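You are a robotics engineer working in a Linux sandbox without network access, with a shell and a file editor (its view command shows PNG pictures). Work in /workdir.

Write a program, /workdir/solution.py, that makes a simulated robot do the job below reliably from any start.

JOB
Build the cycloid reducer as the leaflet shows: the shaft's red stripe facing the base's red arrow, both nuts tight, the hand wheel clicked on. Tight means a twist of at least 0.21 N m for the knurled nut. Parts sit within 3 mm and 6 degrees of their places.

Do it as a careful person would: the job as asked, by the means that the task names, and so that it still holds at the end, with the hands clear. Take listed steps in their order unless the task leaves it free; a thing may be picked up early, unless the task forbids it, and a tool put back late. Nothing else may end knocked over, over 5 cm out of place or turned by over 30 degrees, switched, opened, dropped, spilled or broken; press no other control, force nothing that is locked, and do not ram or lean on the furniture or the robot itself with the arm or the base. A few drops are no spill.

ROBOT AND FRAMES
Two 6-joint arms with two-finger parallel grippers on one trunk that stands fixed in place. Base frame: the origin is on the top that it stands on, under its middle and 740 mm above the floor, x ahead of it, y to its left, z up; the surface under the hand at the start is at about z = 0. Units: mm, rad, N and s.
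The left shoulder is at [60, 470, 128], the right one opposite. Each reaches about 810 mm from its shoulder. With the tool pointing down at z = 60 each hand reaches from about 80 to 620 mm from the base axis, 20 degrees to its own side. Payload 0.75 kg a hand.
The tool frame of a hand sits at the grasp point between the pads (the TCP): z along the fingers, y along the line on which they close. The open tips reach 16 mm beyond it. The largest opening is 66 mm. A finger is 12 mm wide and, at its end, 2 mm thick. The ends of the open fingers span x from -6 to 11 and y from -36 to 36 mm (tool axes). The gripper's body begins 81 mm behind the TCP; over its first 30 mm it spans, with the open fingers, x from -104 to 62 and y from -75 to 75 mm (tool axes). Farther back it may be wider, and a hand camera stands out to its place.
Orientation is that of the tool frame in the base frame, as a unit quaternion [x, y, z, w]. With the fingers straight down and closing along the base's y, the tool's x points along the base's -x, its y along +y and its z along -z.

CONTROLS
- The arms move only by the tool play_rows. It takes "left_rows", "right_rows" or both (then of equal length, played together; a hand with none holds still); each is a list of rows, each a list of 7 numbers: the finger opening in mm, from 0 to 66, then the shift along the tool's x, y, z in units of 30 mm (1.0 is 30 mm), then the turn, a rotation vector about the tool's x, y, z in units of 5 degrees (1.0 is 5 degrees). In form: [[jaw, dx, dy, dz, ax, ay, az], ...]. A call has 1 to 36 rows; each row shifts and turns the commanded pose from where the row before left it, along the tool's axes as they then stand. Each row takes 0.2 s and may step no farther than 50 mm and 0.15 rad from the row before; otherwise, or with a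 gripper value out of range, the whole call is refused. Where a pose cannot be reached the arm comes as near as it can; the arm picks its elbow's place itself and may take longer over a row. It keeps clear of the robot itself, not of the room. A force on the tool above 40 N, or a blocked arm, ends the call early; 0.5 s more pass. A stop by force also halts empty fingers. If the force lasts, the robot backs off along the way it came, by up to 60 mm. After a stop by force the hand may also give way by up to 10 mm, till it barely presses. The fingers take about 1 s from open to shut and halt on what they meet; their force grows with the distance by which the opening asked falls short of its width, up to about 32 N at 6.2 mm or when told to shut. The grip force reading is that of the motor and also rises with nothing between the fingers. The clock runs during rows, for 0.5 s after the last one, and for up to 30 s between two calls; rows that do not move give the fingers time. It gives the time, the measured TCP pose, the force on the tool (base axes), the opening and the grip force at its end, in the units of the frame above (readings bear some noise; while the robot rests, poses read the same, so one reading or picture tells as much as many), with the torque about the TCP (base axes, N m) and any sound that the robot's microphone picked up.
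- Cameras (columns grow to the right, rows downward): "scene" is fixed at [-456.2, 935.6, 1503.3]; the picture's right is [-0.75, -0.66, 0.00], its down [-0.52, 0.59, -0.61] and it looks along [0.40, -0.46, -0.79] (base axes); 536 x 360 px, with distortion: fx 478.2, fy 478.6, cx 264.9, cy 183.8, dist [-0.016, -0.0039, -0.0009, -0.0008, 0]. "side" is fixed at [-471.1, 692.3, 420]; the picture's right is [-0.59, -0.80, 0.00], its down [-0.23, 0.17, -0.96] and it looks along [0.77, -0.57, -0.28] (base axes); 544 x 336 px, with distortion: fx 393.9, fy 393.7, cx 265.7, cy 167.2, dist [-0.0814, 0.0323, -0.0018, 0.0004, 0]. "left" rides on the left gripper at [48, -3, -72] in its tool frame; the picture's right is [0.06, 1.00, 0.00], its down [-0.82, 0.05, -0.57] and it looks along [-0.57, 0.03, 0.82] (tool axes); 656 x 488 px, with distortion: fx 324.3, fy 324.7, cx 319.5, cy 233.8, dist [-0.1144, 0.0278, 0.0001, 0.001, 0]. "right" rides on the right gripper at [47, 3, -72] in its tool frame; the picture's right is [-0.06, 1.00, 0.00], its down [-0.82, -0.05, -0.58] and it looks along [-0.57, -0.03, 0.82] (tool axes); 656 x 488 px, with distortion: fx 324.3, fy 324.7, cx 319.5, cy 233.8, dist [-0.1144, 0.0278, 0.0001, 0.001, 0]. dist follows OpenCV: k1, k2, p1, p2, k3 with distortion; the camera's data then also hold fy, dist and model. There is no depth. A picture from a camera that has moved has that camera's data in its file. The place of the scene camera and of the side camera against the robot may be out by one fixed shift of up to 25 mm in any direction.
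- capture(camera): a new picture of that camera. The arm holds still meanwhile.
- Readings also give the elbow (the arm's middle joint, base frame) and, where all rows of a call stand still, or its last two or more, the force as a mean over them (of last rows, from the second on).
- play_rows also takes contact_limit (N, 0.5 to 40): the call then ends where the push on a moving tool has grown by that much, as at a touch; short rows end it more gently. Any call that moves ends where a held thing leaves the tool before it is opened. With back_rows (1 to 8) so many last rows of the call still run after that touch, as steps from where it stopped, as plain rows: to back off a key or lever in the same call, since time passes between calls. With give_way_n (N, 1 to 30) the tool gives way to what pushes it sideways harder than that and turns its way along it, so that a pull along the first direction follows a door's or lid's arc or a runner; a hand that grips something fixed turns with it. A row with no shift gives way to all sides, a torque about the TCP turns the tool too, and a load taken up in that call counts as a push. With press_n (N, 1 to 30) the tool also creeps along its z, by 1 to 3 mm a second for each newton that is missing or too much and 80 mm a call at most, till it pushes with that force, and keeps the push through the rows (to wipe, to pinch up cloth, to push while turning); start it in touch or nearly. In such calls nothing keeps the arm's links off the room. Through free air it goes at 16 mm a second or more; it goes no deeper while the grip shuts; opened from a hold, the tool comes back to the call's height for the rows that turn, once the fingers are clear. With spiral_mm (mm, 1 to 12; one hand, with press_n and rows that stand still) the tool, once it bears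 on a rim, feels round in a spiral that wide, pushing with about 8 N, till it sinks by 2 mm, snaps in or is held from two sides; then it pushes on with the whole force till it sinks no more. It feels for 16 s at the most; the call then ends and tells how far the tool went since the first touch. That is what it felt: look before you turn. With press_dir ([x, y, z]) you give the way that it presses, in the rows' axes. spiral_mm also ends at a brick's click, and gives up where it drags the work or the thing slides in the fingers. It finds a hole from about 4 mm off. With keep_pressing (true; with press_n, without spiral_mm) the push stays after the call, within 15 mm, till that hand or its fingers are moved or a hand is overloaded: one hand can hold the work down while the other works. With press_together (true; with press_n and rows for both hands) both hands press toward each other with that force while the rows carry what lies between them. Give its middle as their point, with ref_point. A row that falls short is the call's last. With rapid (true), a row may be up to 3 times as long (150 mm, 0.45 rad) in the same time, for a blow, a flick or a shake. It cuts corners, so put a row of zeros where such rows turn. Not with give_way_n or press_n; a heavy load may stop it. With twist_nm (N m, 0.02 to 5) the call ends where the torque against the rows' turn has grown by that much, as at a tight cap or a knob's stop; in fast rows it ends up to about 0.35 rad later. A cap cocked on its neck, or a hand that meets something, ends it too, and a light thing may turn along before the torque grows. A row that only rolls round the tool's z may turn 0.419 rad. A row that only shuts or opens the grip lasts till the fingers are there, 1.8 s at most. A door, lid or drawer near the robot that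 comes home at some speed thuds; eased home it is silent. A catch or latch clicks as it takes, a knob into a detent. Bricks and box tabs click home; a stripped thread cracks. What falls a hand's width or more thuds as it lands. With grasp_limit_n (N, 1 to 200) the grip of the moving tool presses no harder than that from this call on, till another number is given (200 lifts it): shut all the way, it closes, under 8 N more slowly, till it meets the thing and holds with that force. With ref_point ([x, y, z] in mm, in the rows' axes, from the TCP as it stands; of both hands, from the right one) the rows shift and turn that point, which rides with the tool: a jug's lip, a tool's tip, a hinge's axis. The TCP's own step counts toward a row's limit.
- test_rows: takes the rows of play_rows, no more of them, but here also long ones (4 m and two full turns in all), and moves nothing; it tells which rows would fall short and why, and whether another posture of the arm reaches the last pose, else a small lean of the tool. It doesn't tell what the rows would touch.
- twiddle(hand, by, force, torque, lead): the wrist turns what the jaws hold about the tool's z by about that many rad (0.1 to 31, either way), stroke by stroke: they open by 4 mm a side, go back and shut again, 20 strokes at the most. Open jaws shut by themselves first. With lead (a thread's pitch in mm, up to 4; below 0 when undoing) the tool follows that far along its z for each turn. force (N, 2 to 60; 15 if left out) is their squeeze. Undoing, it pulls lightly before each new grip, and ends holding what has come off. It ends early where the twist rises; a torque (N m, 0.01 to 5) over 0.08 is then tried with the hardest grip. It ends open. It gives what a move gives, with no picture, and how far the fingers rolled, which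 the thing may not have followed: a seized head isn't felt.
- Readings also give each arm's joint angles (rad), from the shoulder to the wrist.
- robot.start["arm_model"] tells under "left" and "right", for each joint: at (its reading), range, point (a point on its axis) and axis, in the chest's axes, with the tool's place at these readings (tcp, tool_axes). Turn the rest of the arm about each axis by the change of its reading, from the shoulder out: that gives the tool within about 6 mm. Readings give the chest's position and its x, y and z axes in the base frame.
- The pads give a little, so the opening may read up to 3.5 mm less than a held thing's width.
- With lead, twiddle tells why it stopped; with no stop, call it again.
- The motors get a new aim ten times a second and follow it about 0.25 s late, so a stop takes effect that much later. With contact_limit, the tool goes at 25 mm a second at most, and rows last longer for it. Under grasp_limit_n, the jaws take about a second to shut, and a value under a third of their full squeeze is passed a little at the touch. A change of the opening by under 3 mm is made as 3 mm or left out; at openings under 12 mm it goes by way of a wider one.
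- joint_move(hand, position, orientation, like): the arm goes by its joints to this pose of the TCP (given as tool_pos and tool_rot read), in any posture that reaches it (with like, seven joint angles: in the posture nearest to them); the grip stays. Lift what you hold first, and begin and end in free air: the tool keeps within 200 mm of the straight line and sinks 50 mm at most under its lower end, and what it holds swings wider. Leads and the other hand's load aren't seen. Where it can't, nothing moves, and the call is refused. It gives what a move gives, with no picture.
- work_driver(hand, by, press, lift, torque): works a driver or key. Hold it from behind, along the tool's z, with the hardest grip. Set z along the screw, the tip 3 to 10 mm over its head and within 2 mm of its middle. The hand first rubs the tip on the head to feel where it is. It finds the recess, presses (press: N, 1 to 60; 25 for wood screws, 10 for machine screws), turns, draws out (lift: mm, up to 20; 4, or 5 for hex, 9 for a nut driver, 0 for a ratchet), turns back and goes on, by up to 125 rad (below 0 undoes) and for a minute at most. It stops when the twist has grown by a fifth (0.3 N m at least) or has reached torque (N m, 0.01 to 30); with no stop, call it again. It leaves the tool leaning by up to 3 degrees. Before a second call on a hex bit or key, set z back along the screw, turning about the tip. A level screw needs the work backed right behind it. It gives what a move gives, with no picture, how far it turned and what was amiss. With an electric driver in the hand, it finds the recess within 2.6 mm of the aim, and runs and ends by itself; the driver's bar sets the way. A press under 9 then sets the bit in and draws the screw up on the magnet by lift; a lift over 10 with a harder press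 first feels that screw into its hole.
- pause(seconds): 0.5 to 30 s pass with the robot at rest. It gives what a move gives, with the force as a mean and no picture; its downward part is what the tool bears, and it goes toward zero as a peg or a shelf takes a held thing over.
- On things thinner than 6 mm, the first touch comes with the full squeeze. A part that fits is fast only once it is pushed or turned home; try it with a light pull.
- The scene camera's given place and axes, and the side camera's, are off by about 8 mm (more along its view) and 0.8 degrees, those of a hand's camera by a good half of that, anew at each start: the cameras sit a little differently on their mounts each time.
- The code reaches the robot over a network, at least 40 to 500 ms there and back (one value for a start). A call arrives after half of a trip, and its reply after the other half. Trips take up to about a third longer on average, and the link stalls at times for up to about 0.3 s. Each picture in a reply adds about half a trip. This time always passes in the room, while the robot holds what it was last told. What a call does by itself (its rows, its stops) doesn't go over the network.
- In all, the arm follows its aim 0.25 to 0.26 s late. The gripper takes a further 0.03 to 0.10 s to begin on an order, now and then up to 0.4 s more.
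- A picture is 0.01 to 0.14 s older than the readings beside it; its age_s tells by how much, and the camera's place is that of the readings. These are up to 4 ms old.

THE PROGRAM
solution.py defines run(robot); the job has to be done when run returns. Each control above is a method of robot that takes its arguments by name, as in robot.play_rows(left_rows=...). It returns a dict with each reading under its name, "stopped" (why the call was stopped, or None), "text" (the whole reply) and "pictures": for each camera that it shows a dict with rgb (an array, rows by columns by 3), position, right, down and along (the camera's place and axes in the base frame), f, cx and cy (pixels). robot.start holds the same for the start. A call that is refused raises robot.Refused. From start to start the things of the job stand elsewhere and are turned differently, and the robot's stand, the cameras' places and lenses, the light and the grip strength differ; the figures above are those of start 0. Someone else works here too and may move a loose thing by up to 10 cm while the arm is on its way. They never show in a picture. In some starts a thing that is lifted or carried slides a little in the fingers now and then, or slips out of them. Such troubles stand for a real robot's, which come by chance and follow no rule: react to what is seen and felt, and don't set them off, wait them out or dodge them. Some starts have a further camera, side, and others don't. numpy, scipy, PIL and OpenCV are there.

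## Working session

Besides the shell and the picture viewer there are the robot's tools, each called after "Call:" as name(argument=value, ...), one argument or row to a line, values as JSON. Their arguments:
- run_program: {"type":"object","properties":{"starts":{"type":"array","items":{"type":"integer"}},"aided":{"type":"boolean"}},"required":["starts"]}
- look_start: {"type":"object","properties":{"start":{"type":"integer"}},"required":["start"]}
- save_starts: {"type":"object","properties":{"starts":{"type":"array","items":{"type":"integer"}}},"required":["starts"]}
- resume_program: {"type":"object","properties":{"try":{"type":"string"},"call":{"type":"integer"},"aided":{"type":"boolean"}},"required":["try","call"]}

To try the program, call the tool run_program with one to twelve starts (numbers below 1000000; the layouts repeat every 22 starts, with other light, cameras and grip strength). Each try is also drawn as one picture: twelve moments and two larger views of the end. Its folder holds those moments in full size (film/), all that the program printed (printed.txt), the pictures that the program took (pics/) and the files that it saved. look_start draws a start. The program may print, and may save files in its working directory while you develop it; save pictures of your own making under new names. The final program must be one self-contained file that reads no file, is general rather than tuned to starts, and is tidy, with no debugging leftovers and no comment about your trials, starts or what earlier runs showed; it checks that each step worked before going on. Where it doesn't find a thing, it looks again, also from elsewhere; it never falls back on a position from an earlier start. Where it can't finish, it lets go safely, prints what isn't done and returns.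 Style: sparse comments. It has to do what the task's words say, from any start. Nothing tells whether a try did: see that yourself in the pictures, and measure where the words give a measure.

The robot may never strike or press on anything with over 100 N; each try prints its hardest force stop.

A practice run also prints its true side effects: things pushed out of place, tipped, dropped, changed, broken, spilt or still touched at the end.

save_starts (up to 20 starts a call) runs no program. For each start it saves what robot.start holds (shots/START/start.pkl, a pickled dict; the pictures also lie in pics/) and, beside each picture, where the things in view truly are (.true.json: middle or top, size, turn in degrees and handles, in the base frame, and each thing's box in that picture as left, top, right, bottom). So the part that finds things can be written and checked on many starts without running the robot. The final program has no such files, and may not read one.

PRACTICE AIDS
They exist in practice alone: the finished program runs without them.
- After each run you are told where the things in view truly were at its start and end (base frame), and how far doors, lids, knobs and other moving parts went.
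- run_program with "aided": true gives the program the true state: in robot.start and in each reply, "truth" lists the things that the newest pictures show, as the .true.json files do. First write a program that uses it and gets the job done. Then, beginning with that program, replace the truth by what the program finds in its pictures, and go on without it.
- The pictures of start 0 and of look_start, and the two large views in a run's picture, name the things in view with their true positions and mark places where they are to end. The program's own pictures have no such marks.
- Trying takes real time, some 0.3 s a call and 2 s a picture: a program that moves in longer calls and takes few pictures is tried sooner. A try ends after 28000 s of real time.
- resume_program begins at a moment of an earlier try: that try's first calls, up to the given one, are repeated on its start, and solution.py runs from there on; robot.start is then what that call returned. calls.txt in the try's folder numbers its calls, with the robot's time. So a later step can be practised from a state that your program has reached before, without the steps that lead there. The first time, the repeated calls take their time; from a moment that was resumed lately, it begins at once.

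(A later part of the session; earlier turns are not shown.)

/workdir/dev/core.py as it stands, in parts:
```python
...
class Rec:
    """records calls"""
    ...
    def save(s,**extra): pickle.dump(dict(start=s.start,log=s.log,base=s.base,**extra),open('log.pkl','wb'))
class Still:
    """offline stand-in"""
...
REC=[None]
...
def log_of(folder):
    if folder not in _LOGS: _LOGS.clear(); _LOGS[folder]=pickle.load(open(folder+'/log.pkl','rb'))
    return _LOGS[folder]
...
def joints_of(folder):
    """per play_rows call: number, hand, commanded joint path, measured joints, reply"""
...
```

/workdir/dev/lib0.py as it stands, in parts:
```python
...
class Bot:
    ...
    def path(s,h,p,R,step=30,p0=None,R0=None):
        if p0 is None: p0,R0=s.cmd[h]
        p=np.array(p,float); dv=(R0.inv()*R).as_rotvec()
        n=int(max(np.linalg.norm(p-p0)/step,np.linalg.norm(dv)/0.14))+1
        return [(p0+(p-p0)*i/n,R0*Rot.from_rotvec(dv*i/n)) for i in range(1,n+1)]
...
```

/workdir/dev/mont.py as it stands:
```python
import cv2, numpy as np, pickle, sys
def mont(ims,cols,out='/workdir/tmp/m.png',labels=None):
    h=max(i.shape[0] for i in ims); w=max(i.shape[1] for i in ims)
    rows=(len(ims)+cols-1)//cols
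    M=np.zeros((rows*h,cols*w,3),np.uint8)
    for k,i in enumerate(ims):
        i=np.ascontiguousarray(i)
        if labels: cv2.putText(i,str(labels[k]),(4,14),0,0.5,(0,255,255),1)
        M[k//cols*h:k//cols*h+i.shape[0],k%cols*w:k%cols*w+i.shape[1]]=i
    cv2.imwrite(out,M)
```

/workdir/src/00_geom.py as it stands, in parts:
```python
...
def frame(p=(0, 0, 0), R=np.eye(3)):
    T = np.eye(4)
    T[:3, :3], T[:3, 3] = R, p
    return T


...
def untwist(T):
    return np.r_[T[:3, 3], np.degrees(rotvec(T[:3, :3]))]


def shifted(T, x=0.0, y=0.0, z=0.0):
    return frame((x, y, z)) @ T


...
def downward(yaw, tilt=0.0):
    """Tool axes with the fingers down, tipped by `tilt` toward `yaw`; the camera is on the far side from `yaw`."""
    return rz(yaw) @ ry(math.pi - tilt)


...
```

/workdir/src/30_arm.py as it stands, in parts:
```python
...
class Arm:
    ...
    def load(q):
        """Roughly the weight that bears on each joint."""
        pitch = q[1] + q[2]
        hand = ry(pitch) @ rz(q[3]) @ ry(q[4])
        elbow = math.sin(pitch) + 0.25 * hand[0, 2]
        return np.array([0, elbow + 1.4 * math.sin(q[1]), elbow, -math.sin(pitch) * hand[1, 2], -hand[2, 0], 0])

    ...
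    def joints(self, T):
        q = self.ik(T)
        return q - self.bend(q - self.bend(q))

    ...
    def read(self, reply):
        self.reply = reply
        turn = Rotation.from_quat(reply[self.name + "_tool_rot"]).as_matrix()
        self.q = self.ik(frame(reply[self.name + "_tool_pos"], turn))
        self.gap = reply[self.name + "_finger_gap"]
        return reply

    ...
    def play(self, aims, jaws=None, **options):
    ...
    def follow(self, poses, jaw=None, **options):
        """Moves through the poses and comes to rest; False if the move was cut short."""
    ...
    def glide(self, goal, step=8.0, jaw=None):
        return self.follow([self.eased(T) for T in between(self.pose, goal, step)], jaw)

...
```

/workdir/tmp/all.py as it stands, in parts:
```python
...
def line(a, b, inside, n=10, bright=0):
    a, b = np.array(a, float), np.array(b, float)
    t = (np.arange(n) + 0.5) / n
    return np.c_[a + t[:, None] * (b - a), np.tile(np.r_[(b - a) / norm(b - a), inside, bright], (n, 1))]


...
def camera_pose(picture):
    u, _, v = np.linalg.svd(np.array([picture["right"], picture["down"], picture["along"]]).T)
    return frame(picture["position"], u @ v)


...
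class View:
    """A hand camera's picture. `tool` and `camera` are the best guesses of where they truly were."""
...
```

```bash
cd /workdir; cat > tmp/fr.py <<'E'
exec(open('/workdir/dev/core.py').read())
import pickle
out={}
for s in (44,49,52,57,61,65):
    J=joints_of(f'runs/013_start{s}')
    out[s]=[dict(n=j['n'],h=j['h'],P=j['P'],q0=j['q0'],q=j['q'],tag=j['tag'],force=j['r'][j['h']+'_force'],gap=j['r'][j['h']+'_finger_gap'],t=j['r']['time_s'],stopped=j['r']['stopped']) for j in J]
pickle.dump(out,open('tmp/fr.pkl','wb'))
E
python tmp/fr.py; cat > tmp/fr2.py <<'E'
import pickle,numpy as np
np.set_printoptions(precision=1,suppress=True,linewidth=220,formatter={'float':lambda x:f'{x:6.1f}'})
D=pickle.load(open('tmp/fr.pkl','rb'))
for j in D[49]:
    if 127<=j['n']<=143 or 158<=j['n']<=170 or 182<=j['n']<=190:
        print(j['n'],len(j['P']),'t%.1f'%j['t'],'pull',(j['P'][-2]-j['q0'])*1e3,'moved',(j['q']-j['q0'])*1e3,'q-pullaim',(j['q']-j['P'][-2])*1e3)
E
python tmp/fr2.py
```

```text
127 36 t356.5 pull [-524.6  202.1 -634.8   48.8   81.5 2779.0] moved [-528.3  210.3 -616.3   45.2   74.8 2818.5] q-pullaim [  -3.7    8.3   18.6   -3.6   -6.8   39.5]
128 6 t358.2 pull [  -7.0  -57.5  124.0    4.5 -116.7    5.1] moved [  -9.5  -11.9  141.0    8.7 -123.0    4.8] q-pullaim [  -2.5   45.6   17.0    4.2   -6.3   -0.3]
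130 5 t360.0 pull [   8.0  -61.5   49.5   -9.0  -59.8  -17.2] moved [   1.8  -16.8   56.5   -3.4  -56.7  -18.9] q-pullaim [  -6.2   44.7    7.0    5.6    3.2   -1.7]
131 4 t361.3 pull [   6.2    1.0  -29.3   -5.6    5.2    7.7] moved [   0.1    2.4   -5.7   -2.9    3.1    0.7] q-pullaim [  -6.0    1.4   23.6    2.7   -2.2   -7.0]
132 4 t362.7 pull [   8.0   -0.7  -27.6   -3.2   -2.0    9.5] moved [   3.6    0.9  -10.9   -1.7    5.5    2.2] q-pullaim [  -4.3    1.6   16.8    1.5    7.6   -7.3]
133 4 t364.1 pull [   0.6  -24.8    9.5    3.5  -11.8    8.5] moved [  -0.2   -1.6    6.4    1.1   -3.4    4.1] q-pullaim [  -0.8   23.2   -3.1   -2.5    8.4   -4.4]
134 4 t365.5 pull [   0.7    0.2  -21.3    0.2  -10.1   -5.3] moved [  -0.3   10.0   -7.4    0.1   -2.6   -0.4] q-pullaim [  -1.0    9.8   13.9   -0.1    7.5    4.9]
135 4 t366.9 pull [   1.0  -56.4    8.5    0.1   -2.7   -6.0] moved [   0.9   -7.8   15.1   -1.4   -3.1   -3.5] q-pullaim [  -0.1   48.6    6.5   -1.5   -0.4    2.5]
136 4 t368.2 pull [  -3.5  -27.3  -26.5    3.7    5.2    7.0] moved [  -0.5   -2.0   -4.8   -1.2   -3.2    4.2] q-pullaim [   3.0   25.3   21.7   -4.9   -8.4   -2.7]
137 4 t369.6 pull [   0.6   -4.0  -25.3    6.3   12.0   -5.7] moved [  -1.3    0.9    2.3    7.5    4.2   -6.9] q-pullaim [  -1.9    4.9   27.6    1.1   -7.7   -1.2]
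138 6 t371.4 pull [   5.4   -0.6   18.5   -6.5  -36.1    6.5] moved [   1.5   -0.7   30.5   -5.7  -33.0    1.6] q-pullaim [  -3.9   -0.1   12.0    0.8    3.1   -4.9]
140 6 t373.3 pull [   0.2   20.5  -35.8    0.6    8.0   -7.6] moved [   0.1   20.5  -13.6   -0.1    4.5   -7.1] q-pullaim [  -0.1    0.1   22.2   -0.6   -3.5    0.5]
142 5 t375.0 pull [  -5.4   -2.4   21.0    6.8  -33.2  -17.0] moved [  -3.3  -13.0   26.3    9.8  -31.1  -14.0] q-pullaim [   2.1  -10.6    5.3    3.1    2.2    3.0]
158 18 t412.6 pull [ 404.5  448.0 -928.2    1.3  476.1   64.0] moved [ 405.3  451.8 -916.6    2.4  473.5   70.4] q-pullaim [   0.8    3.8   11.6    1.1   -2.7    6.4]
160 5 t414.3 pull [  -2.0  -44.0   38.6   -8.8  -56.7    4.9] moved [   0.4    1.3   31.8   -8.1  -47.4   10.9] q-pullaim [   2.4   45.3   -6.8    0.7    9.3    6.0]
161 4 t415.7 pull [  -0.6  -45.3    6.8    0.1   -2.4   -4.9] moved [  -0.5   -1.0    1.9    0.0   -1.0   -0.5] q-pullaim [   0.1   44.3   -4.9   -0.0    1.4    4.4]
162 4 t417.0 pull [  -0.1  -46.6    6.3   -0.7    5.6   -7.2] moved [  -0.0   -6.0   12.2    0.2    0.9   -7.2] q-pullaim [   0.1   40.5    6.0    0.9   -4.6   -0.1]
163 4 t418.4 pull [  -0.1    6.0  -24.5   -1.5   -2.3    1.7] moved [  -0.7    9.6  -20.8    1.3    5.6   -1.3] q-pullaim [  -0.7    3.7    3.8    2.8    7.9   -3.1]
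164 4 t419.8 pull [   0.7  -48.8   10.8   -4.2  -14.8    5.5] moved [   0.0   -0.9    5.1   -3.1   -4.7    4.0] q-pullaim [  -0.7   47.8   -5.7    1.1   10.1   -1.5]
165 4 t421.2 pull [   0.7  -51.7    9.1    1.3   -3.0    0.2] moved [   0.8   -8.7    6.0    1.8    1.6    0.2] q-pullaim [   0.2   43.0   -3.1    0.5    4.6   -0.1]
166 4 t422.6 pull [  -0.2    1.9   -3.9   -2.4  -11.8    0.1] moved [  -0.6    8.3   -2.4   -1.2   -0.4   -0.1] q-pullaim [  -0.4    6.4    1.5    1.2   11.4   -0.2]
167 4 t423.9 pull [   0.4  -49.9    5.4   -0.5  -12.3    0.2] moved [   0.4   -9.2   10.8   -0.6  -13.3   -0.3] q-pullaim [  -0.0   40.8    5.4   -0.1   -1.0   -0.5]
168 7 t425.9 pull [   0.0   10.8    6.5   -0.1  -22.5    0.5] moved [   0.3   14.6    2.8    0.5  -12.9   -1.3] q-pullaim [   0.3    3.8   -3.7    0.6    9.7   -1.8]
170 7 t428.0 pull [  -3.2   13.0   22.2    2.9  -44.7   -1.9] moved [  -0.0   12.8   20.5    1.0  -38.9   -2.5] q-pullaim [   3.2   -0.2   -1.7   -1.9    5.8   -0.6]
182 6 t449.7 pull [   8.0   15.6   22.3   -4.5  -53.5    7.6] moved [   6.6   13.4   19.6   -5.8  -42.0    9.7] q-pullaim [  -1.4   -2.2   -2.7   -1.3   11.5    2.1]
183 4 t451.1 pull [  -1.1    2.2    2.7    4.3  -11.5   -6.7] moved [  -1.1    0.1    1.1    3.7   -3.6   -2.9] q-pullaim [   0.1   -2.1   -1.7   -0.6    7.8    3.8]
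184 4 t452.5 pull [  -0.1    4.8    3.1   -2.5   -8.4   -1.5] moved [  -0.3    4.6    1.8   -1.2    1.9   -2.5] q-pullaim [  -0.3   -0.2   -1.2    1.3   10.4   -1.0]
185 4 t453.9 pull [   0.3  -17.5   -4.4   -0.1  -12.1    3.3] moved [  -0.3   -0.1   -1.7   -1.4    0.2    0.4] q-pullaim [  -0.5   17.4    2.7   -1.3   12.3   -2.9]
186 4 t455.3 pull [   3.0  -17.4    3.3    2.5  -14.2    3.7] moved [  -0.7    0.8   -0.6    2.3   -4.2   -1.8] q-pullaim [  -3.7   18.3   -3.9   -0.2   10.0   -5.5]
187 4 t456.7 pull [   4.7  -35.8    5.6   -2.2    5.4    7.4] moved [  -0.7   -1.1    1.4    1.0    4.1   -1.3] q-pullaim [  -5.4   34.7   -4.2    3.2   -1.3   -8.6]
188 4 t458.1 pull [   6.8  -17.2    5.1   -4.3  -13.5   11.3] moved [   1.3   -0.8    5.0   -1.5   -5.8    2.1] q-pullaim [  -5.5   16.3   -0.1    2.8    7.7   -9.2]
189 4 t459.4 pull [   6.2    1.2  -14.2   -1.3    5.3   10.6] moved [   1.0    3.1   -8.9   -1.8    7.1    0.2] q-pullaim [  -5.1    1.8    5.2   -0.5    1.8  -10.4]
190 7 t461.4 pull [   1.1   12.6   22.3    1.5  -44.3   11.7] moved [  -0.4   10.5   17.4    3.8  -33.2    4.2] q-pullaim [  -1.5   -2.1   -4.9    2.2   11.1   -7.5]
```

```bash
cd /workdir; grep -l spiral runs/*/calls.txt | head; cat > tmp/a.py <<'E'
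exec(open('/workdir/dev/core.py').read())
np.set_printoptions(precision=1,suppress=True,linewidth=220,formatter={'float':lambda x:f'{x:6.1f}'})
d=log_of('runs/013_start49'); A={h:Arm(Still(d['start']),h) for h in('left','right')}
print({k:v for k,v in d['log'][130]['r'].items() if k not in('text','truth','pictures')})
prev=None
for i in list(range(126,143))+list(range(157,170)):
    l=d['log'][i]; r=l['r']
    h='left' if i<150 else 'right'; a=A[h]
    if l['name']=='capture':
        v=View(a,r['pictures'][h]); print(i+1,'cam  ',(v.q-a.q)*1e3, 'keys',h+'_tool_pos' in r); continue
    a.read(r); J=np.array(r[h+'_joint angles']); o=A['left' if h=='right' else 'right']; q0=o.q.copy(); o.read(r)
    print(i+1,'ik   ',a.q*1e3,' J-ik',(np.delete(J,2)-a.q)*1e3,'other',(o.q-q0)*1e3)
E
python tmp/a.py
```

```text
{'stopped': None, 'time_s': 361.3, 'left_tool_pos': [223.2, -67.7, 108.9], 'left_tool_rot': [0.899, -0.431, 0.061, 0.05], 'left_force': [-4.2, 11.1, -5.6], 'left_wrist_torque': [-0.41, -0.04, 0.0], 'left_finger_gap': 11.2, 'left_grip_force': 25.2, 'left_joint angles': [1.285, 0.663, 0.0, 0.981, -0.023, 1.34, -2.749], 'left_elbow': [126.0, 248.0, 328.1], 'right_tool_pos': [306.9, -544.7, 239.4], 'right_tool_rot': [0.128, 0.991, -0.009, 0.025], 'right_force': [0.9, -0.7, -0.2], 'right_wrist_torque': [0.02, -0.02, 0.02], 'right_finger_gap': 65.9, 'right_grip_force': 0.1, 'right_joint angles': [-0.284, -0.368, 0.0, 1.906, -0.012, 1.552, -0.03], 'right_elbow': [9.9, -455.0, 428.6], "left joints allow a turn about the tool's z of": [0.175, -5.76], 'chest position': [0.1, -0.1, 127.8], 'chest axes': [[1.0, 0.0, 0.0], [0.0, 1.0, 0.0], [0.0, 0.0, 1.0]]}
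127 ik    [-1277.1  884.7  592.6   21.9 1519.3 2760.8]  J-ik [2555.1 -195.7  196.4  -44.9   -1.3 -5521.8] other [-985.9 -464.1  497.0   -9.5  -91.6 -727.0]
128 ik    [-1286.6  872.8  733.6   30.6 1396.2 2765.6]  J-ik [2572.6 -195.8  195.4  -60.6   -0.2 -5530.6] other [   0.0    0.0   -0.3    0.0    0.3   -0.0]
129 cam   [  -1.4    4.1   -8.0    1.2    4.3   -4.4] keys False
130 ik    [-1284.8  856.0  790.1   27.2 1339.6 2746.7]  J-ik [2569.8 -196.0  195.9  -55.2   -2.6 -5493.7] other [   0.0    0.0    0.0    0.0    0.0    0.0]
131 ik    [-1284.6  858.5  784.4   24.3 1342.7 2747.4]  J-ik [2569.6 -195.5  196.6  -47.3   -2.7 -5496.4] other [  -0.3   -1.3    1.1    0.3   -1.8   -0.2]
132 ik    [-1281.0  859.4  773.6   22.6 1348.2 2749.7]  J-ik [2562.0 -196.4  196.4  -46.6   -2.2 -5498.7] other [   0.0    0.0   -0.3    0.0    0.3   -0.0]
133 ik    [-1281.2  857.7  780.0   23.6 1344.8 2753.7]  J-ik [2562.2 -194.7  194.0  -47.6    1.2 -5507.7] other [   0.0    0.0    0.0    0.0    0.0    0.0]
134 ik    [-1281.5  867.7  772.6   23.7 1342.2 2753.4]  J-ik [2562.5 -195.7  196.4  -47.7   -0.2 -5507.4] other [   0.0    0.0    0.0    0.0    0.0    0.0]
135 ik    [-1280.6  859.9  787.7   22.3 1339.1 2749.9]  J-ik [2561.6 -196.9  198.3  -46.3   -2.1 -5500.9] other [   0.0    0.0    0.0    0.0    0.0    0.0]
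136 ik    [-1281.1  858.0  782.8   21.0 1336.0 2754.1]  J-ik [2562.1 -195.0  194.2  -44.0   -1.0 -5508.1] other [  -0.1   -0.3    0.3    0.0    0.1   -0.1]
137 ik    [-1282.4  858.9  785.1   28.5 1340.2 2747.2]  J-ik [2565.4 -195.9  195.9  -56.5   -3.2 -5496.2] other [   0.0    0.0    0.0    0.0    0.0    0.0]
138 ik    [-1280.9  858.3  815.7   22.8 1307.2 2748.8]  J-ik [2561.9 -195.3  195.3  -46.8   -0.2 -5497.8] other [   0.0    0.0   -0.3    0.0    0.3   -0.0]
139 cam   [  -2.3    4.1   -7.4    3.5    4.2   -4.9] keys False
140 ik    [-1280.8  878.8  802.0   22.7 1311.7 2741.7]  J-ik [2561.8 -196.8  196.0  -45.7   -0.7 -5485.7] other [   0.0    0.0    0.0    0.0    0.0    0.0]
141 cam   [  -2.0    4.1   -7.7    2.2    3.6   -1.7] keys False
142 ik    [-1284.2  865.8  828.3   32.6 1280.7 2727.7]  J-ik [2569.2 -195.8  196.7  -65.6   -1.7 -5455.7] other [   0.0    0.0    0.0    0.0    0.0    0.0]
143 cam   [  -1.5    3.7   -5.5    1.7    1.6   -4.7] keys False
158 ik    [1164.2  662.9 1206.1  -10.9 1231.5    2.7]  J-ik [  -0.2 -194.9  194.9    0.9    0.5   -0.7] other [1612.6 -1036.7  877.4  -61.8  334.1 -2787.0]
159 cam   [  -0.3   -2.8    4.7   -1.9   -2.4   -0.0] keys False
160 ik    [1164.6  664.2 1237.8  -19.0 1184.2   13.6]  J-ik [  -0.6 -196.2  198.2    0.0   -1.2   -1.6] other [   0.0    0.0    0.0    0.0    0.0    0.0]
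161 ik    [1164.1  663.2 1239.8  -19.0 1183.2   13.1]  J-ik [  -0.1 -195.2  196.2   -0.0   -0.2   -1.1] other [   0.0    0.0    0.0    0.0    0.0    0.0]
162 ik    [1164.0  657.2 1252.0  -18.8 1184.1    5.8]  J-ik [  -0.0 -194.2  195.0   -0.2    0.9   -0.8] other [  -0.4   -0.1   -0.3   -0.0    0.3   -0.4]
163 ik    [1163.3  666.8 1231.2  -17.5 1189.7    4.5]  J-ik [   0.7 -195.8  196.8   -1.5    0.3   -1.5] other [   0.3    0.4   -0.3    0.0   -0.1    0.3]
164 ik    [1163.3  665.9 1236.4  -20.6 1185.0    8.4]  J-ik [   0.7 -194.9  194.6   -0.4    2.0    0.6] other [  -0.4   -0.1    0.1   -0.0    0.0   -0.4]
165 ik    [1164.1  657.2 1242.4  -18.8 1186.6    8.6]  J-ik [  -0.1 -194.2  195.6   -0.2    0.4    0.4] other [   0.0    0.0    0.0    0.0    0.0    0.0]
166 ik    [1163.5  665.5 1240.0  -20.0 1186.2    8.5]  J-ik [   0.5 -196.5  196.0   -1.0   -1.2    0.5] other [   0.0    0.0    0.0    0.0    0.0    0.0]
167 ik    [1163.9  656.3 1250.7  -20.7 1172.9    8.1]  J-ik [   0.1 -195.3  194.3   -0.3    2.1    0.9] other [   0.0    0.0   -0.3   -0.0    0.3   -0.0]
168 ik    [1164.3  670.9 1253.5  -20.2 1160.0    6.9]  J-ik [  -0.3 -195.9  196.5    1.2   -1.0   -1.9] other [   0.0    0.0    0.0    0.0    0.0    0.0]
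169 cam   [  -0.3   -3.5    6.0   -0.1   -4.3   -1.3] keys False
170 ik    [1164.2  683.7 1274.0  -19.2 1121.1    4.3]  J-ik [  -0.2 -194.7  196.0    0.2    0.9   -1.3] other [   0.0    0.0    0.0    0.0    0.0    0.0]
```

```bash
cd /workdir; cat > tmp/a.py <<'E'
exec(open('/workdir/dev/core.py').read())
np.set_printoptions(precision=2,suppress=True,linewidth=220,formatter={'float':lambda x:f'{x:6.2f}'})
for s in (44,49,52,61):
  d=log_of(f'runs/013_start{s}'); A={h:Arm(Still(d['start']),h) for h in('left','right')}
  if s==44: p=d['start']['pictures']['left']; print({k:v for k,v in p.items() if k!='rgb'}); print(d['start']['arm_model']['left'])
  R={h:[] for h in A}; last=d['start']; JJ={h:[] for h in A}
  for l in d['log']:
    r=l['r']
    if l['name']=='capture':
        h=l['kw']['camera']; a=A[h]; C=camera_pose(r['pictures'][h]); a.read(last)
        J=np.delete(np.array(last[h+'_joint angles']),2)*([-1,1,1,-1,1,-1] if h=='left' else 1)+[0,.1956,-.1956,0,0,0]
        R[h].append((untwist(inv(a.fk(a.q))@C@inv(a.listed_mount)),untwist(inv(a.fk(J))@C@inv(a.listed_mount)),(J-a.q)*1e3))
    elif 'left_tool_pos' in r: last=r
  for h in A:
    X=np.array(R[h]); m=np.median(X,axis=0); sd=1.48*np.median(abs(X-m),axis=0)
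    print(s,h,len(X),'pose: med',m[0],'sd',sd[0]); print('            J   : med',m[1],'sd',sd[1]); print('            J-ik: med',m[2],'sd',sd[2])
E
python tmp/a.py
```

```text
{'position': array([271.80, 151.10, 309.10]), 'right': array([ -0.06,   1.00,   0.01]), 'down': array([  0.82,   0.04,   0.57]), 'along': array([  0.57,   0.04,  -0.82]), 'f': 324.3, 'cx': 319.5, 'cy': 233.8, 'fy': 324.7, 'dist': array([ -0.11,   0.03,   0.00,   0.00,   0.00]), 'model': 'radial', 'age_s': 0.02}
{'at': [0.88296, 0.17488, 0.0, 1.31336, 0.00087, 1.66522, 0.88157], 'range': [[-3.05433, 3.05433], [-1.81514, 1.22173], [0.0, 0.0], [0.03491, 3.10669], [-3.05433, 3.05433], [-1.8326, 2.19911], [-3.05433, 3.05433]], 'point': [[60.0, 470.0, -48.0], [60.0, 470.0, 0.0], [60.0, 470.0, 0.0], [130.4, 384.3, 285.1], [256.9, 230.4, 301.6], [320.2, 153.4, 309.8], [319.3, 154.3, 205.1]], 'axis': [[0.0, 0.0, -1.0], [0.7726, 0.6349, 0.0], [0.0, 0.0, 0.0], [0.7726, 0.6349, 0.0], [-0.6327, 0.77, -0.0823], [0.7727, 0.6348, -0.0009], [0.0083, -0.0087, 0.9999]], 'slides': [False, False, False, False, False, False, False], 'tcp': [318.6, 155.1, 110.1], 'tool_axes': [[-1.0, 0.0006, 0.0075], [0.0007, 1.0, 0.0087], [-0.0075, 0.0087, -0.9999]]}
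44 left 55 pose: med [ -0.51   0.32  -0.48   0.03  -0.12  -0.02] sd [  0.48   0.42   0.29   0.06   0.06   0.05]
            J   : med [ -0.69   0.20  -0.34   0.03  -0.17  -0.06] sd [  0.53   0.63   0.32   0.05   0.06   0.05]
            J-ik: med [  0.47  -0.20  -0.19  -0.07   0.78   1.56] sd [  0.92   1.18   0.88   0.98   1.30   1.13]
44 right 39 pose: med [  0.19   0.28  -0.01  -0.13  -0.10  -0.08] sd [  0.57   0.58   0.31   0.04   0.05   0.05]
            J   : med [  0.19   0.28   0.05  -0.12  -0.15  -0.05] sd [  0.67   0.45   0.25   0.08   0.05   0.05]
            J-ik: med [ -0.09   0.56  -0.89   0.21   1.10  -0.96] sd [  0.73   1.21   1.25   1.15   1.31   1.11]
49 left 54 pose: med [ -0.45   0.49   0.02   0.05   0.14  -0.06] sd [  0.36   0.28   0.21   0.06   0.06   0.07]
            J   : med [ -0.46   0.34  -0.13   0.04   0.08  -0.10] sd [  0.53   0.47   0.32   0.05   0.07   0.03]
            J-ik: med [  0.08   0.51  -0.32  -0.12   0.54   0.96] sd [  0.74   1.05   1.26   1.27   1.37   1.15]
49 right 98 pose: med [  0.72  -0.38  -0.12   0.08  -0.04  -0.01] sd [  0.35   0.27   0.15   0.06   0.07   0.06]
            J   : med [  0.49  -0.23  -0.19   0.09  -0.08   0.04] sd [  0.36   0.48   0.26   0.06   0.06   0.05]
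            J-ik: med [ -0.19  -0.27   0.63   0.11   0.24  -1.15] sd [  0.69   0.74   1.07   1.22   1.52   1.35]
52 left 89 pose: med [ -0.69   0.18   0.00   0.04   0.08   0.02] sd [  0.22   0.32   0.24   0.06   0.06   0.04]
            J   : med [ -0.78  -0.12   0.12   0.03   0.05  -0.04] sd [  0.39   0.36   0.42   0.06   0.07   0.05]
            J-ik: med [  0.83  -0.11  -0.29  -0.05   0.72   1.65] sd [  0.86   1.01   1.06   1.04   1.40   1.25]
52 right 74 pose: med [  0.54  -0.29   0.09   0.02  -0.16  -0.03] sd [  0.52   0.35   0.18   0.06   0.08   0.05]
            J   : med [  0.48  -0.05   0.13   0.01  -0.19  -0.00] sd [  0.44   0.42   0.38   0.06   0.06   0.05]
            J-ik: med [ -0.44   0.57  -1.11  -0.06   0.70  -1.20] sd [  0.89   0.87   1.23   1.13   1.41   0.99]
61 left 36 pose: med [ -0.54   0.46   0.03   0.10  -0.14  -0.03] sd [  0.60   0.69   0.28   0.14   0.09   0.06]
            J   : med [ -0.75   0.58   0.33   0.06  -0.19  -0.07] sd [  0.27   0.38   0.40   0.17   0.10   0.05]
            J-ik: med [ -0.40   0.12  -1.12  -0.16   1.21   0.24] sd [  0.86   1.22   1.68   1.29   2.02   1.11]
61 right 88 pose: med [  0.56   0.39  -0.11  -0.05  -0.07  -0.05] sd [  0.27   0.27   0.20   0.09   0.09   0.06]
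            J   : med [  0.20   0.48   0.08  -0.06  -0.12  -0.01] sd [  0.36   0.32   0.33   0.07   0.09   0.06]
            J-ik: med [ -0.08  -0.91   0.55  -0.06   0.79  -0.89] sd [  0.84   0.69   1.31   1.07   1.27   1.16]
```

```bash
cd /workdir; cat > tmp/a.py <<'E'
exec(open('/workdir/dev/core.py').read())
np.set_printoptions(precision=2,suppress=True,linewidth=220,formatter={'float':lambda x:f'{x:6.2f}'})
for s in (49,52):
  d=log_of(f'runs/013_start{s}'); A={h:Arm(Still(d['start']),h) for h in('left','right')}
  R={h:[] for h in A}; last=d['start']
  for l in d['log']:
    r=l['r']
    if l['name']=='capture':
        h=l['kw']['camera']; a=A[h]; C=camera_pose(r['pictures'][h]); a.read(last); T=a.fk(a.q)
        R[h].append((T,C,a.q.copy()))
    elif 'left_tool_pos' in r: last=r
  for h in A:
    M=np.array([untwist(inv(A[h].listed_mount)@inv(T)@C) for T,C,q in R[h]])
    pos=np.array([(inv(T)@C)[:3,3] for T,C,q in R[h]]); print(s,h,'cam in tool',np.median(pos,0),'sd',pos.std(0),'listed',A[h].listed_mount[:3,3])
    # regress
    X=np.vstack([np.c_[T[:3,:3],np.eye(3)] for T,C,q in R[h]]); y=np.concatenate([C[:3,3]-T[:3,3] for T,C,q in R[h]])
    p=np.linalg.lstsq(X,y,rcond=None)[0]; res=(y-X@p).reshape(-1,3); print('   ',p,'res',res.std(0),1.48*np.median(abs(res),0))
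    if s==49 and h=='right':
        for (T,C,q),r_ in list(zip(R[h],res))[5:45]: print(T[:3,3],r_,(A[h].ik(C@inv(A[h].listed_mount))-q)*1e3)
E
python tmp/a.py
```

```text
49 left cam in tool [ 46.88  -2.96 -70.75] sd [  0.52   0.38   0.26] listed [ 47.57  -3.45 -70.67]
    [ 47.50  -2.89 -71.64   0.22  -0.73  -0.88] res [  0.16   0.19   0.20] [  0.16   0.18   0.11]
49 right cam in tool [ 47.60   2.19 -71.72] sd [  0.39   0.54   0.20] listed [ 46.83   2.46 -71.64]
    [ 47.52   2.84 -71.50   0.68  -0.43   0.23] res [  0.19   0.15   0.18] [  0.17   0.15   0.15]
[194.20 -137.60 167.80] [ -0.33  -0.06  -0.13] [ -0.66  -4.04   4.81   0.48  -2.64  -0.05]
[181.60 -69.00 169.30] [ -0.18  -0.18   0.00] [  0.09  -0.75   0.83   0.72   0.25  -0.47]
[368.30 -558.70 247.10] [  0.08  -0.27   0.00] [ -0.04   0.72  -1.80  -0.25   1.02  -1.40]
[366.30 -394.20 246.10] [  0.25  -0.04  -0.29] [ -4.19  -1.18   0.75   0.56  -3.96  -3.85]
[365.10 -231.40 248.50] [ -0.32  -0.07   0.07] [  0.38   0.96  -2.32   0.65   1.89  -0.24]
[322.30 -118.40 248.10] [  0.18  -0.16   0.19] [ -1.42  -2.86   3.21  -0.97  -0.80  -0.17]
[274.00 -612.50 244.90] [  0.32  -0.02   0.22] [  3.61   4.17  -6.08   0.22   2.54   4.08]
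[206.10 -259.50 243.80] [ -0.06  -0.00  -0.02] [ -0.58  -2.12   1.17  -1.99   1.48  -1.45]
[137.80 -223.40 246.30] [ -0.15  -0.15  -0.04] [ -3.78  -5.08   3.66  -0.59  -2.45  -5.58]
[182.20 -89.10 248.20] [  0.00   0.07  -0.23] [  0.08   0.62  -1.60   0.10   1.50  -0.40]
[368.60 -559.40 247.00] [ -0.32  -0.17  -0.26] [ -0.12  -1.12   1.08  -0.18  -1.07  -1.20]
[368.30 -393.90 247.40] [  0.28   0.05  -0.10] [ -4.17  -0.18  -0.90   1.12  -1.30  -4.49]
[364.20 -231.90 248.50] [ -0.06  -0.22  -0.12] [ -0.28   1.32  -2.18   0.64   1.20  -1.41]
[323.80 -118.60 250.20] [ -0.19  -0.01  -0.08] [ -0.30  -3.72   5.37  -1.55  -2.51   0.06]
[273.90 -614.10 246.60] [ -0.17  -0.22   0.04] [  1.18   3.21  -3.72   2.44   1.49   2.32]
[206.30 -258.80 244.80] [  0.12  -0.19  -0.02] [ -1.45  -2.59   1.33  -1.30   0.66  -3.32]
[138.40 -224.80 248.20] [  0.06   0.27   0.11] [ -4.44  -3.79   1.82  -0.56  -3.07  -4.95]
[181.80 -87.30 249.10] [  0.24   0.08  -0.14] [ -0.10   2.21  -4.17  -0.60   4.60  -0.91]
[219.20 -69.20 147.10] [  0.05   0.17  -0.11] [ -0.71  -2.47   3.61  -0.78  -1.90  -0.70]
[273.30 -272.70  65.60] [ -0.11   0.04  -0.07] [ -0.02  -2.63   2.72  -3.35  -1.99   1.85]
[253.10 -27.10  81.30] [  0.01   0.03  -0.08] [ -0.34  -2.84   4.69  -1.87  -2.44  -0.04]
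[254.50 -27.90  64.20] [ -0.23   0.03  -0.13] [ -0.26  -3.54   5.97  -0.14  -4.26  -1.29]
[254.50 -27.30  52.50] [  0.13  -0.03   0.05] [ -0.79  -2.67   4.16  -1.54  -1.67   0.25]
[190.00 -214.20  66.40] [  0.34  -0.04  -0.09] [ -2.47  -2.11   2.43  -0.40  -0.78  -2.03]
[190.80 -107.20  85.70] [ -0.03  -0.12   0.07] [ -0.15  -4.02   4.74  -2.05  -3.06  -0.97]
[189.40 -105.00  65.00] [ -0.02  -0.00   0.18] [ -0.81  -3.04   3.41  -0.49  -0.93   0.10]
[189.20 -105.00  52.30] [  0.29   0.10  -0.04] [ -1.18  -2.35   3.23  -0.70  -2.19  -2.18]
[151.20 -317.90  64.30] [ -0.03   0.04  -0.00] [ -1.71  -3.62   2.04  -0.65   0.77  -2.29]
[274.00 -61.20  82.20] [ -0.12   0.13  -0.33] [  0.04  -2.06   4.10  -1.26  -3.00   0.57]
[273.20 -62.40  64.70] [ -0.29  -0.37   0.02] [  0.30  -3.54   5.43  -2.52  -1.89   0.48]
[273.10 -62.60  53.60] [  0.08   0.16  -0.07] [  0.27  -2.20   3.36  -3.63  -2.80   2.14]
[393.40 -217.30  62.20] [  0.23   0.01  -0.29] [ -0.61   0.04   0.86  -1.54  -0.39  -0.25]
[180.70 -32.10  84.40] [  0.20   0.05  -0.06] [ -1.72  -3.37   5.20  -0.28  -2.94  -2.58]
[181.90 -33.40  65.40] [ -0.14  -0.07  -0.04] [ -0.79  -4.44   6.85  -1.49  -4.85  -0.67]
[181.20 -33.40  52.50] [  0.12  -0.23   0.01] [ -1.45  -4.66   7.16  -1.38  -4.82  -1.67]
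[276.60 -380.20  63.40] [ -0.07   0.26  -0.32] [ -0.06  -0.87   1.56  -0.31  -2.40   2.09]
[175.30 -70.60  83.10] [  0.05  -0.00  -0.07] [ -0.04  -1.84   2.62  -0.44  -1.55  -0.54]
[173.00 -71.00  63.10] [ -0.12   0.13   0.06] [  0.48  -1.25   1.41  -0.72   0.42   0.55]
[173.20 -70.60  52.60] [ -0.30   0.12  -0.04] [  1.16  -1.63   2.17  -2.00  -0.58   2.64]
[418.20 -102.10  65.70] [ -0.26   0.12  -0.13] [ -1.70  -3.30   5.90  -0.57  -5.16  -1.88]
52 left cam in tool [ 46.86  -2.95 -70.81] sd [  0.43   0.41   0.25] listed [ 47.66  -3.23 -70.75]
    [ 47.50  -2.87 -71.60   0.17  -0.72  -0.82] res [  0.16   0.16   0.19] [  0.18   0.15   0.21]
52 right cam in tool [ 47.65   2.24 -71.72] sd [  0.49   0.46   0.22] listed [ 46.93   2.57 -71.95]
    [ 47.52   2.81 -71.57   0.65  -0.43   0.16] res [  0.17   0.18   0.16] [  0.15   0.19   0.15]
```

```bash
cd /workdir; python -c "import matplotlib; print(matplotlib.__version__)"; cat > tmp/fr.py <<'E'
exec(open('/workdir/dev/core.py').read())
out={}
for s in (44,49,52,57,61,65):
    J=joints_of(f'runs/013_start{s}'); L=[]
    for j in J:
        h=j['h']; q=np.delete(np.array(j['r'][h+'_joint angles']),2)*([-1,1,1,-1,1,-1] if h=='left' else 1)+[0,.1956,-.1956,0,0,0]
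        L.append(dict(n=j['n'],h=h,P=j['P'],q0=j['q0'],q=j['q'],J=q,tag=j['tag'],force=j['r'][h+'_force'],gap=j['r'][h+'_finger_gap'],t=j['r']['time_s'],stopped=j['r']['stopped'],load=Arm.load(j['q']),z=j['r'][h+'_tool_pos'][2]))
    last={}
    for j in L: j['J0']=last.get(j['h'],j['J']); last[j['h']]=j['J']
    out[s]=L
pickle.dump(out,open('tmp/fr.pkl','wb'))
E
python tmp/fr.py; cat > tmp/fr2.py <<'E'
import pickle,numpy as np,cv2
D=pickle.load(open('tmp/fr.pkl','rb'))
W=260; im=np.full((W*4,W*6,3),255,np.uint8)
rows=[(49,'right'),(52,'left'),(57,'right'),(61,'right')]
for r,(s,h) in enumerate(rows):
  for k in range(6):
    sc=W/2/(60 if k==1 else 30 if k==2 else 18); o=np.array([k*W+W/2,r*W+W/2])
    cv2.rectangle(im,(k*W,r*W),(k*W+W,r*W+W),(0,0,0)); cv2.line(im,(k*W,int(o[1])),(k*W+W,int(o[1])),(200,200,200)); cv2.line(im,(int(o[0]),r*W),(int(o[0]),r*W+W),(200,200,200))
    for t in range(-60,61,10):
        if abs(t*sc)<W/2: cv2.line(im,(int(o[0]+t*sc),int(o[1]-3)),(int(o[0]+t*sc),int(o[1]+3)),(0,0,0)); cv2.line(im,(int(o[0]-3),int(o[1]+t*sc)),(int(o[0]+3),int(o[1]+t*sc)),(0,0,0))
    cv2.putText(im,f'{s}{h[0]} q{k}',(k*W+4,r*W+14),0,0.5,(0,0,0))
    for j in D[s]:
        if j['h']==h and len(j['P'])==4 and j['gap']<60:
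            q0=(j['J0']+j['q0'])/2; q=(j['J']+j['q'])/2
            x=(j['P'][-2]-q0)[k]*1e3; y=(q-q0)[k]*1e3
            if max(abs(x),abs(y))*sc<W/2: cv2.circle(im,(int(o[0]+x*sc),int(o[1]-y*sc)),2,(0,0,200),-1)
cv2.imwrite('tmp/m.png',im)
E
python tmp/fr2.py
```

```text
Traceback (most recent call last):
  File "<string>", line 1, in <module>
    import matplotlib; print(matplotlib.__version__)
    ^^^^^^^^^^^^^^^^^
ModuleNotFoundError: No module named 'matplotlib'
```

View /workdir/tmp/m.png

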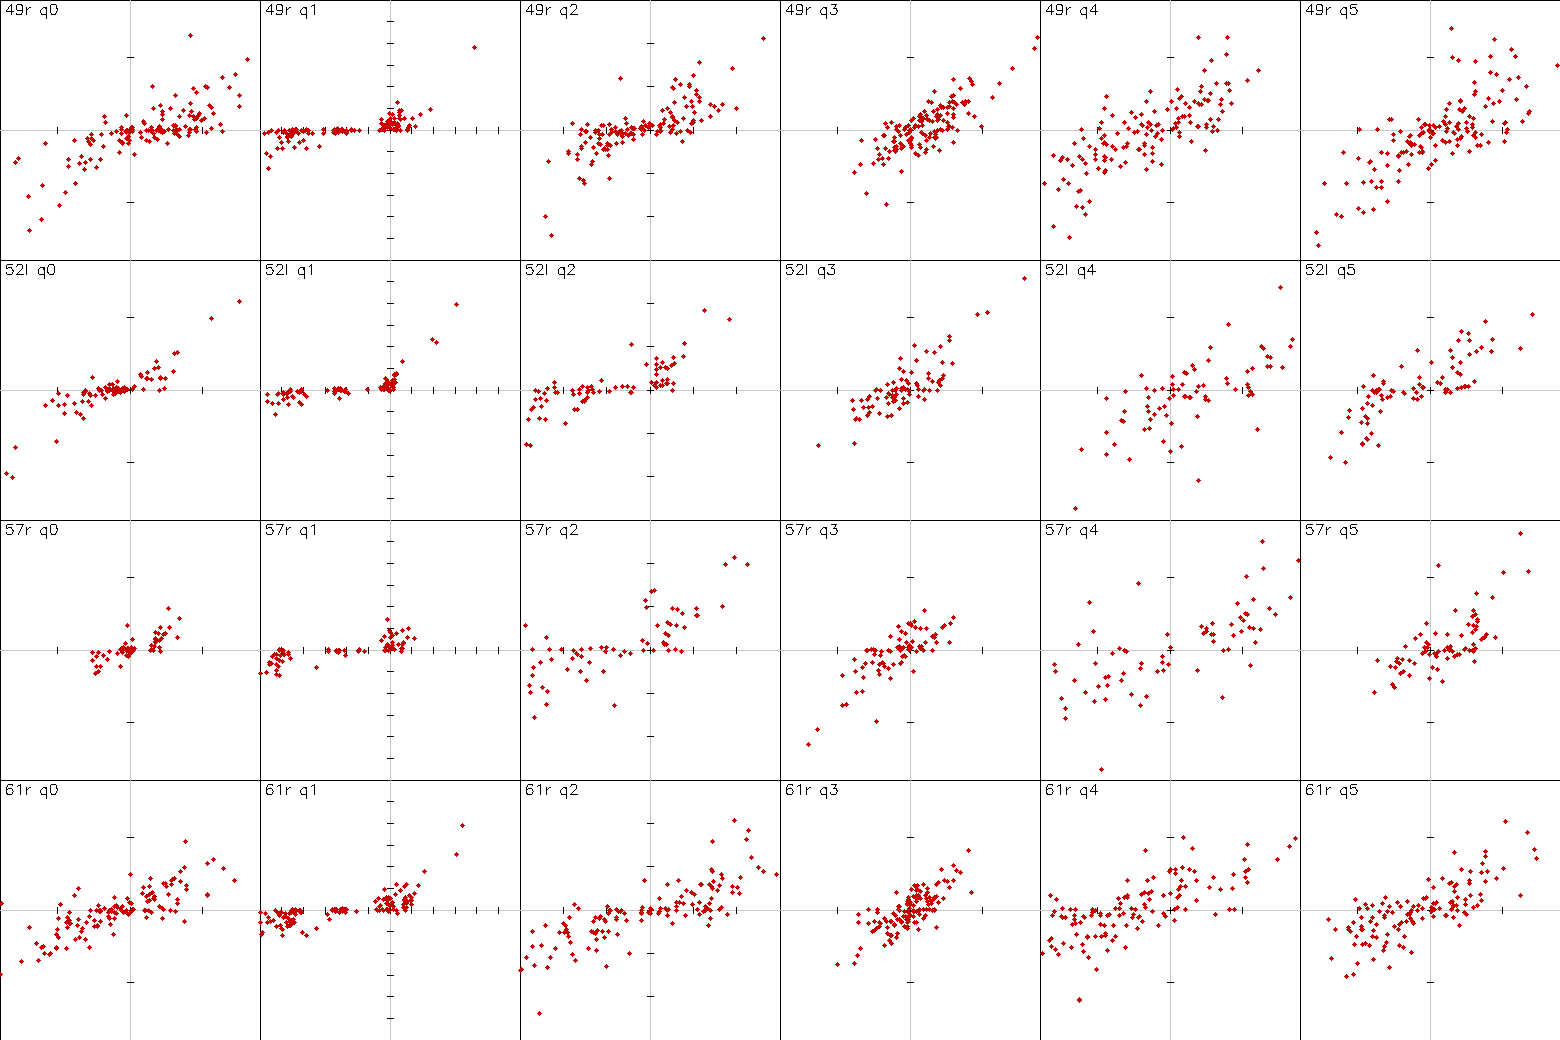

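```bash
cd /workdir; cp solution.py tmp/sol_build.py; cat > solution.py <<'E'
import os; os.environ['OMP_NUM_THREADS']=os.environ['OPENBLAS_NUM_THREADS']='1'
import sys; sys.path.insert(0,'/workdir/dev')
from core import *
def run(robot):
    robot=REC[0]=Rec(robot)
    try:
        a=Arm(robot,'right'); rng=np.random.default_rng(0)
        G=frame((260,-70,170),downward(1.1)); a.follow(a.arc(a.pose,G))
        q=a.joints(G); mid=q-a.lag(q).mean(0); half=np.array([4,22,10,3,6,4])/1000
        robot.tag='ramp'
        for t in np.r_[np.arange(0,2.2,0.15),np.arange(2.2,-2.2,-0.15),np.arange(-2.2,0,0.15)]:
            a.play([mid+t*np.array([6,19,11,5,8,6])/1000])
        for name,n,hi,lo,rep in (('d1',14,2.6,0.6,1),('d2',8,1.7,0.5,2)):
            for i in range(10):
                robot.tag=name; c=mid+rng.normal(size=6)*0.004
                a.play([c+(-1)**k*half*f for k,f in enumerate(np.linspace(hi,lo,n)) for _ in range(rep)]+[c])
        for i in range(10):
            robot.tag='up'; T=shifted(G,*rng.normal(size=3)*1.0); a.glide(shifted(T,z=12),12)
            robot.tag='down'; a.glide(T,2.5)
    finally: robot.save()
E
```

```text
(no output)
```

Call:
run_program(
  starts=[49,57],
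)

```text
start 49: the program ran to its end; ended at 175 s after 102 calls; force stops 0; side effects: none; picture: runs/014_start49/film.png
truly, at the start (base frame, mm): reducer base middle [232.0, -76.0, 44.0], turned 95.0 degrees; ball bearing middle [62.0, 299.0, 9.0], turned -86.0 degrees; cam shaft middle [372.0, 168.0, 44.0], turned -73.0 degrees; brass roller middle [390.0, -224.0, 9.0], turned 174.0 degrees; brass roller middle [281.0, 124.0, 9.0], turned 165.0 degrees; brass roller middle [192.0, -223.0, 9.0], turned -65.0 degrees; brass roller middle [273.0, -383.0, 9.0], turned 149.0 degrees; brass roller middle [419.0, -110.0, 9.0], turned 83.0 degrees; brass roller middle [154.0, -326.0, 9.0], turned -67.0 degrees; brass roller middle [187.0, -415.0, 9.0], turned 51.0 degrees; brass roller middle [273.0, -279.0, 9.0], turned -158.0 degrees; cam bush middle [254.0, 65.0, 12.0], turned -178.0 degrees; lobed disc middle [80.0, 174.0, 12.0], turned -156.0 degrees; spacer tube middle [398.0, -75.0, 24.0], turned -4.0 degrees; spacer tube middle [448.0, 413.0, 24.0], turned -180.0 degrees; bridge bar middle [340.0, -310.0, 17.0], turned -90.0 degrees
truly, at the end (base frame, mm): reducer base middle [232.0, -76.0, 44.0], turned 95.0 degrees; ball bearing middle [62.0, 299.0, 9.0], turned -86.0 degrees; cam shaft middle [372.0, 168.0, 44.0], turned -73.0 degrees; brass roller middle [390.0, -224.0, 9.0], turned 174.0 degrees; brass roller middle [281.0, 124.0, 9.0], turned 165.0 degrees; brass roller middle [192.0, -223.0, 9.0], turned -65.0 degrees; brass roller middle [273.0, -383.0, 9.0], turned 149.0 degrees; brass roller middle [419.0, -110.0, 9.0], turned 83.0 degrees; brass roller middle [154.0, -326.0, 9.0], turned -67.0 degrees; brass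 roller middle [187.0, -415.0, 9.0], turned 51.0 degrees; brass roller middle [273.0, -279.0, 9.0], turned -158.0 degrees; cam bush middle [254.0, 65.0, 12.0], turned -178.0 degrees; lobed disc middle [80.0, 174.0, 12.0], turned -156.0 degrees; spacer tube middle [398.0, -75.0, 24.0], turned -4.0 degrees; spacer tube middle [448.0, 413.0, 24.0], turned -180.0 degrees; bridge bar middle [340.0, -310.0, 17.0], turned -90.0 degrees

start 57: the program ran to its end; ended at 186 s after 102 calls; force stops 0; side effects: none; picture: runs/014_start57/film.png
truly, at the start (base frame, mm): reducer base middle [272.0, 94.0, 44.0], turned -97.0 degrees; ball bearing middle [269.0, 266.0, 9.0], turned 21.0 degrees; cam shaft middle [55.0, 212.0, 44.0], turned 0.0 degrees; brass roller middle [138.0, 173.0, 9.0], turned 131.0 degrees; brass roller middle [286.0, -265.0, 9.0], turned 86.0 degrees; brass roller middle [311.0, -300.0, 9.0], turned 80.0 degrees; brass roller middle [402.0, -128.0, 9.0], turned 72.0 degrees; brass roller middle [434.0, -94.0, 9.0], turned 108.0 degrees; brass roller middle [192.0, -45.0, 9.0], turned 166.0 degrees; brass roller middle [149.0, -142.0, 9.0], turned 36.0 degrees; brass roller middle [277.0, -39.0, 9.0], turned -71.0 degrees; cam bush middle [153.0, 282.0, 12.0], turned 62.0 degrees; lobed disc middle [282.0, 377.0, 12.0], turned -171.0 degrees; spacer tube middle [337.0, 469.0, 24.0], turned -153.0 degrees; spacer tube middle [429.0, 351.0, 24.0], turned 56.0 degrees; bridge bar middle [340.0, -160.0, 17.0], turned -90.0 degrees
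truly, at the end (base frame, mm): reducer base middle [272.0, 94.0, 44.0], turned -97.0 degrees; ball bearing middle [269.0, 266.0, 9.0], turned 21.0 degrees; cam shaft middle [55.0, 212.0, 44.0], turned 0.0 degrees; brass roller middle [138.0, 173.0, 9.0], turned 131.0 degrees; brass roller middle [286.0, -265.0, 9.0], turned 86.0 degrees; brass roller middle [311.0, -300.0, 9.0], turned 80.0 degrees; brass roller middle [402.0, -128.0, 9.0], turned 72.0 degrees; brass roller middle [434.0, -94.0, 9.0], turned 108.0 degrees; brass roller middle [192.0, -45.0, 9.0], turned 166.0 degrees; brass roller middle [149.0, -142.0, 9.0], turned 36.0 degrees; brass roller middle [277.0, -39.0, 9.0], turned -71.0 degrees; cam bush middle [153.0, 282.0, 12.0], turned 62.0 degrees; lobed disc middle [282.0, 377.0, 12.0], turned -171.0 degrees; spacer tube middle [337.0, 469.0, 24.0], turned -153.0 degrees; spacer tube middle [429.0, 351.0, 24.0], turned 56.0 degrees; bridge bar middle [340.0, -160.0, 17.0], turned -90.0 degrees
```

```bash
cd /workdir; cat > tmp/a.py <<'E'
exec(open('/workdir/dev/core.py').read())
np.set_printoptions(precision=1,suppress=True,linewidth=220,formatter={'float':lambda x:f'{x:5.1f}'})
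W=260; im=np.full((W*2,W*6,3),255,np.uint8)
for r,s in enumerate((49,57)):
    J=joints_of(f'runs/014_start{s}'); 
    for j in J: j['J']=np.delete(np.array(j['r']['right_joint angles']),2)+[0,.1956,-.1956,0,0,0]
    R=[j for j in J if j['tag']=='ramp']; A=np.array([j['P'][-1] for j in R]); Q=np.array([(j['J']+j['q'])/2 for j in R]); a0=A[0]
    for k in range(6):
        sc=W/2/(1.15*abs(A-a0)[:,k].max()); o=np.array([k*W+W/2,r*W+W/2]); cv2.rectangle(im,(k*W,r*W),(k*W+W,r*W+W),(0,0,0))
        for t in np.arange(-60,61,5)/1000:
            if abs(t*sc)<W/2: cv2.line(im,(int(o[0]+t*sc),r*W),(int(o[0]+t*sc),r*W+W),(230,230,230)); cv2.line(im,(k*W,int(o[1]+t*sc)),(k*W+W,int(o[1]+t*sc)),(230,230,230))
        pts=np.c_[o[0]+(A-a0)[:,k]*sc,o[1]-(Q-Q.mean(0))[:,k]*sc].astype(np.int32); cv2.polylines(im,[pts],False,(0,0,200))
        for p in pts: cv2.circle(im,tuple(map(int,p)),2,(200,0,0),-1)
    for tag in('d1','d2','down'):
        X=np.array([(j['q']+j['J'])/2-j['P'][-1 if tag!='down' else -2] for j in J if j['tag']==tag])*1e3
        a=J[0]['arm']; C=np.array([a.fk(j['q'])[:3,3]-a.fk(j['P'][-1 if tag!='down' else -2])[:3,3] for j in J if j['tag']==tag])
        print(s,tag,'mean',X.mean(0),'sd',X.std(0),'cart sd',C.std(0).round(2).tolist())
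cv2.imwrite('tmp/m.png',im)
E
python tmp/a.py
```

```text
49 d1 mean [ -1.0  20.0   9.1   0.4  -1.7  -2.7] sd [  1.2   5.2   6.3   1.1   4.0   2.6] cart sd [0.87, 0.77, 2.24]
49 d2 mean [ -0.4  19.0   6.5   0.2   1.4  -0.8] sd [  3.1   4.0   5.7   1.3   3.7   3.7] cart sd [1.4, 0.6, 1.98]
49 down mean [  0.3  16.3   0.4  -0.2   5.4  -1.0] sd [  2.3  16.7   3.5   2.4   3.0   3.4] cart sd [0.88, 1.11, 7.48]
57 d1 mean [  0.8  19.7   3.5  -0.8   2.4  -1.2] sd [  1.2   1.3   3.7   1.4   2.3   2.0] cart sd [0.58, 0.68, 0.99]
57 d2 mean [  0.0  22.5   6.1  -0.9   1.7  -1.4] sd [  1.1   3.6   5.3   2.0   2.3   2.4] cart sd [0.71, 0.88, 1.09]
57 down mean [  1.1  21.8  -3.7  -1.5   6.6  -1.6] sd [  1.8  13.4   2.6   1.8   2.3   1.6] cart sd [0.94, 0.85, 5.91]
```

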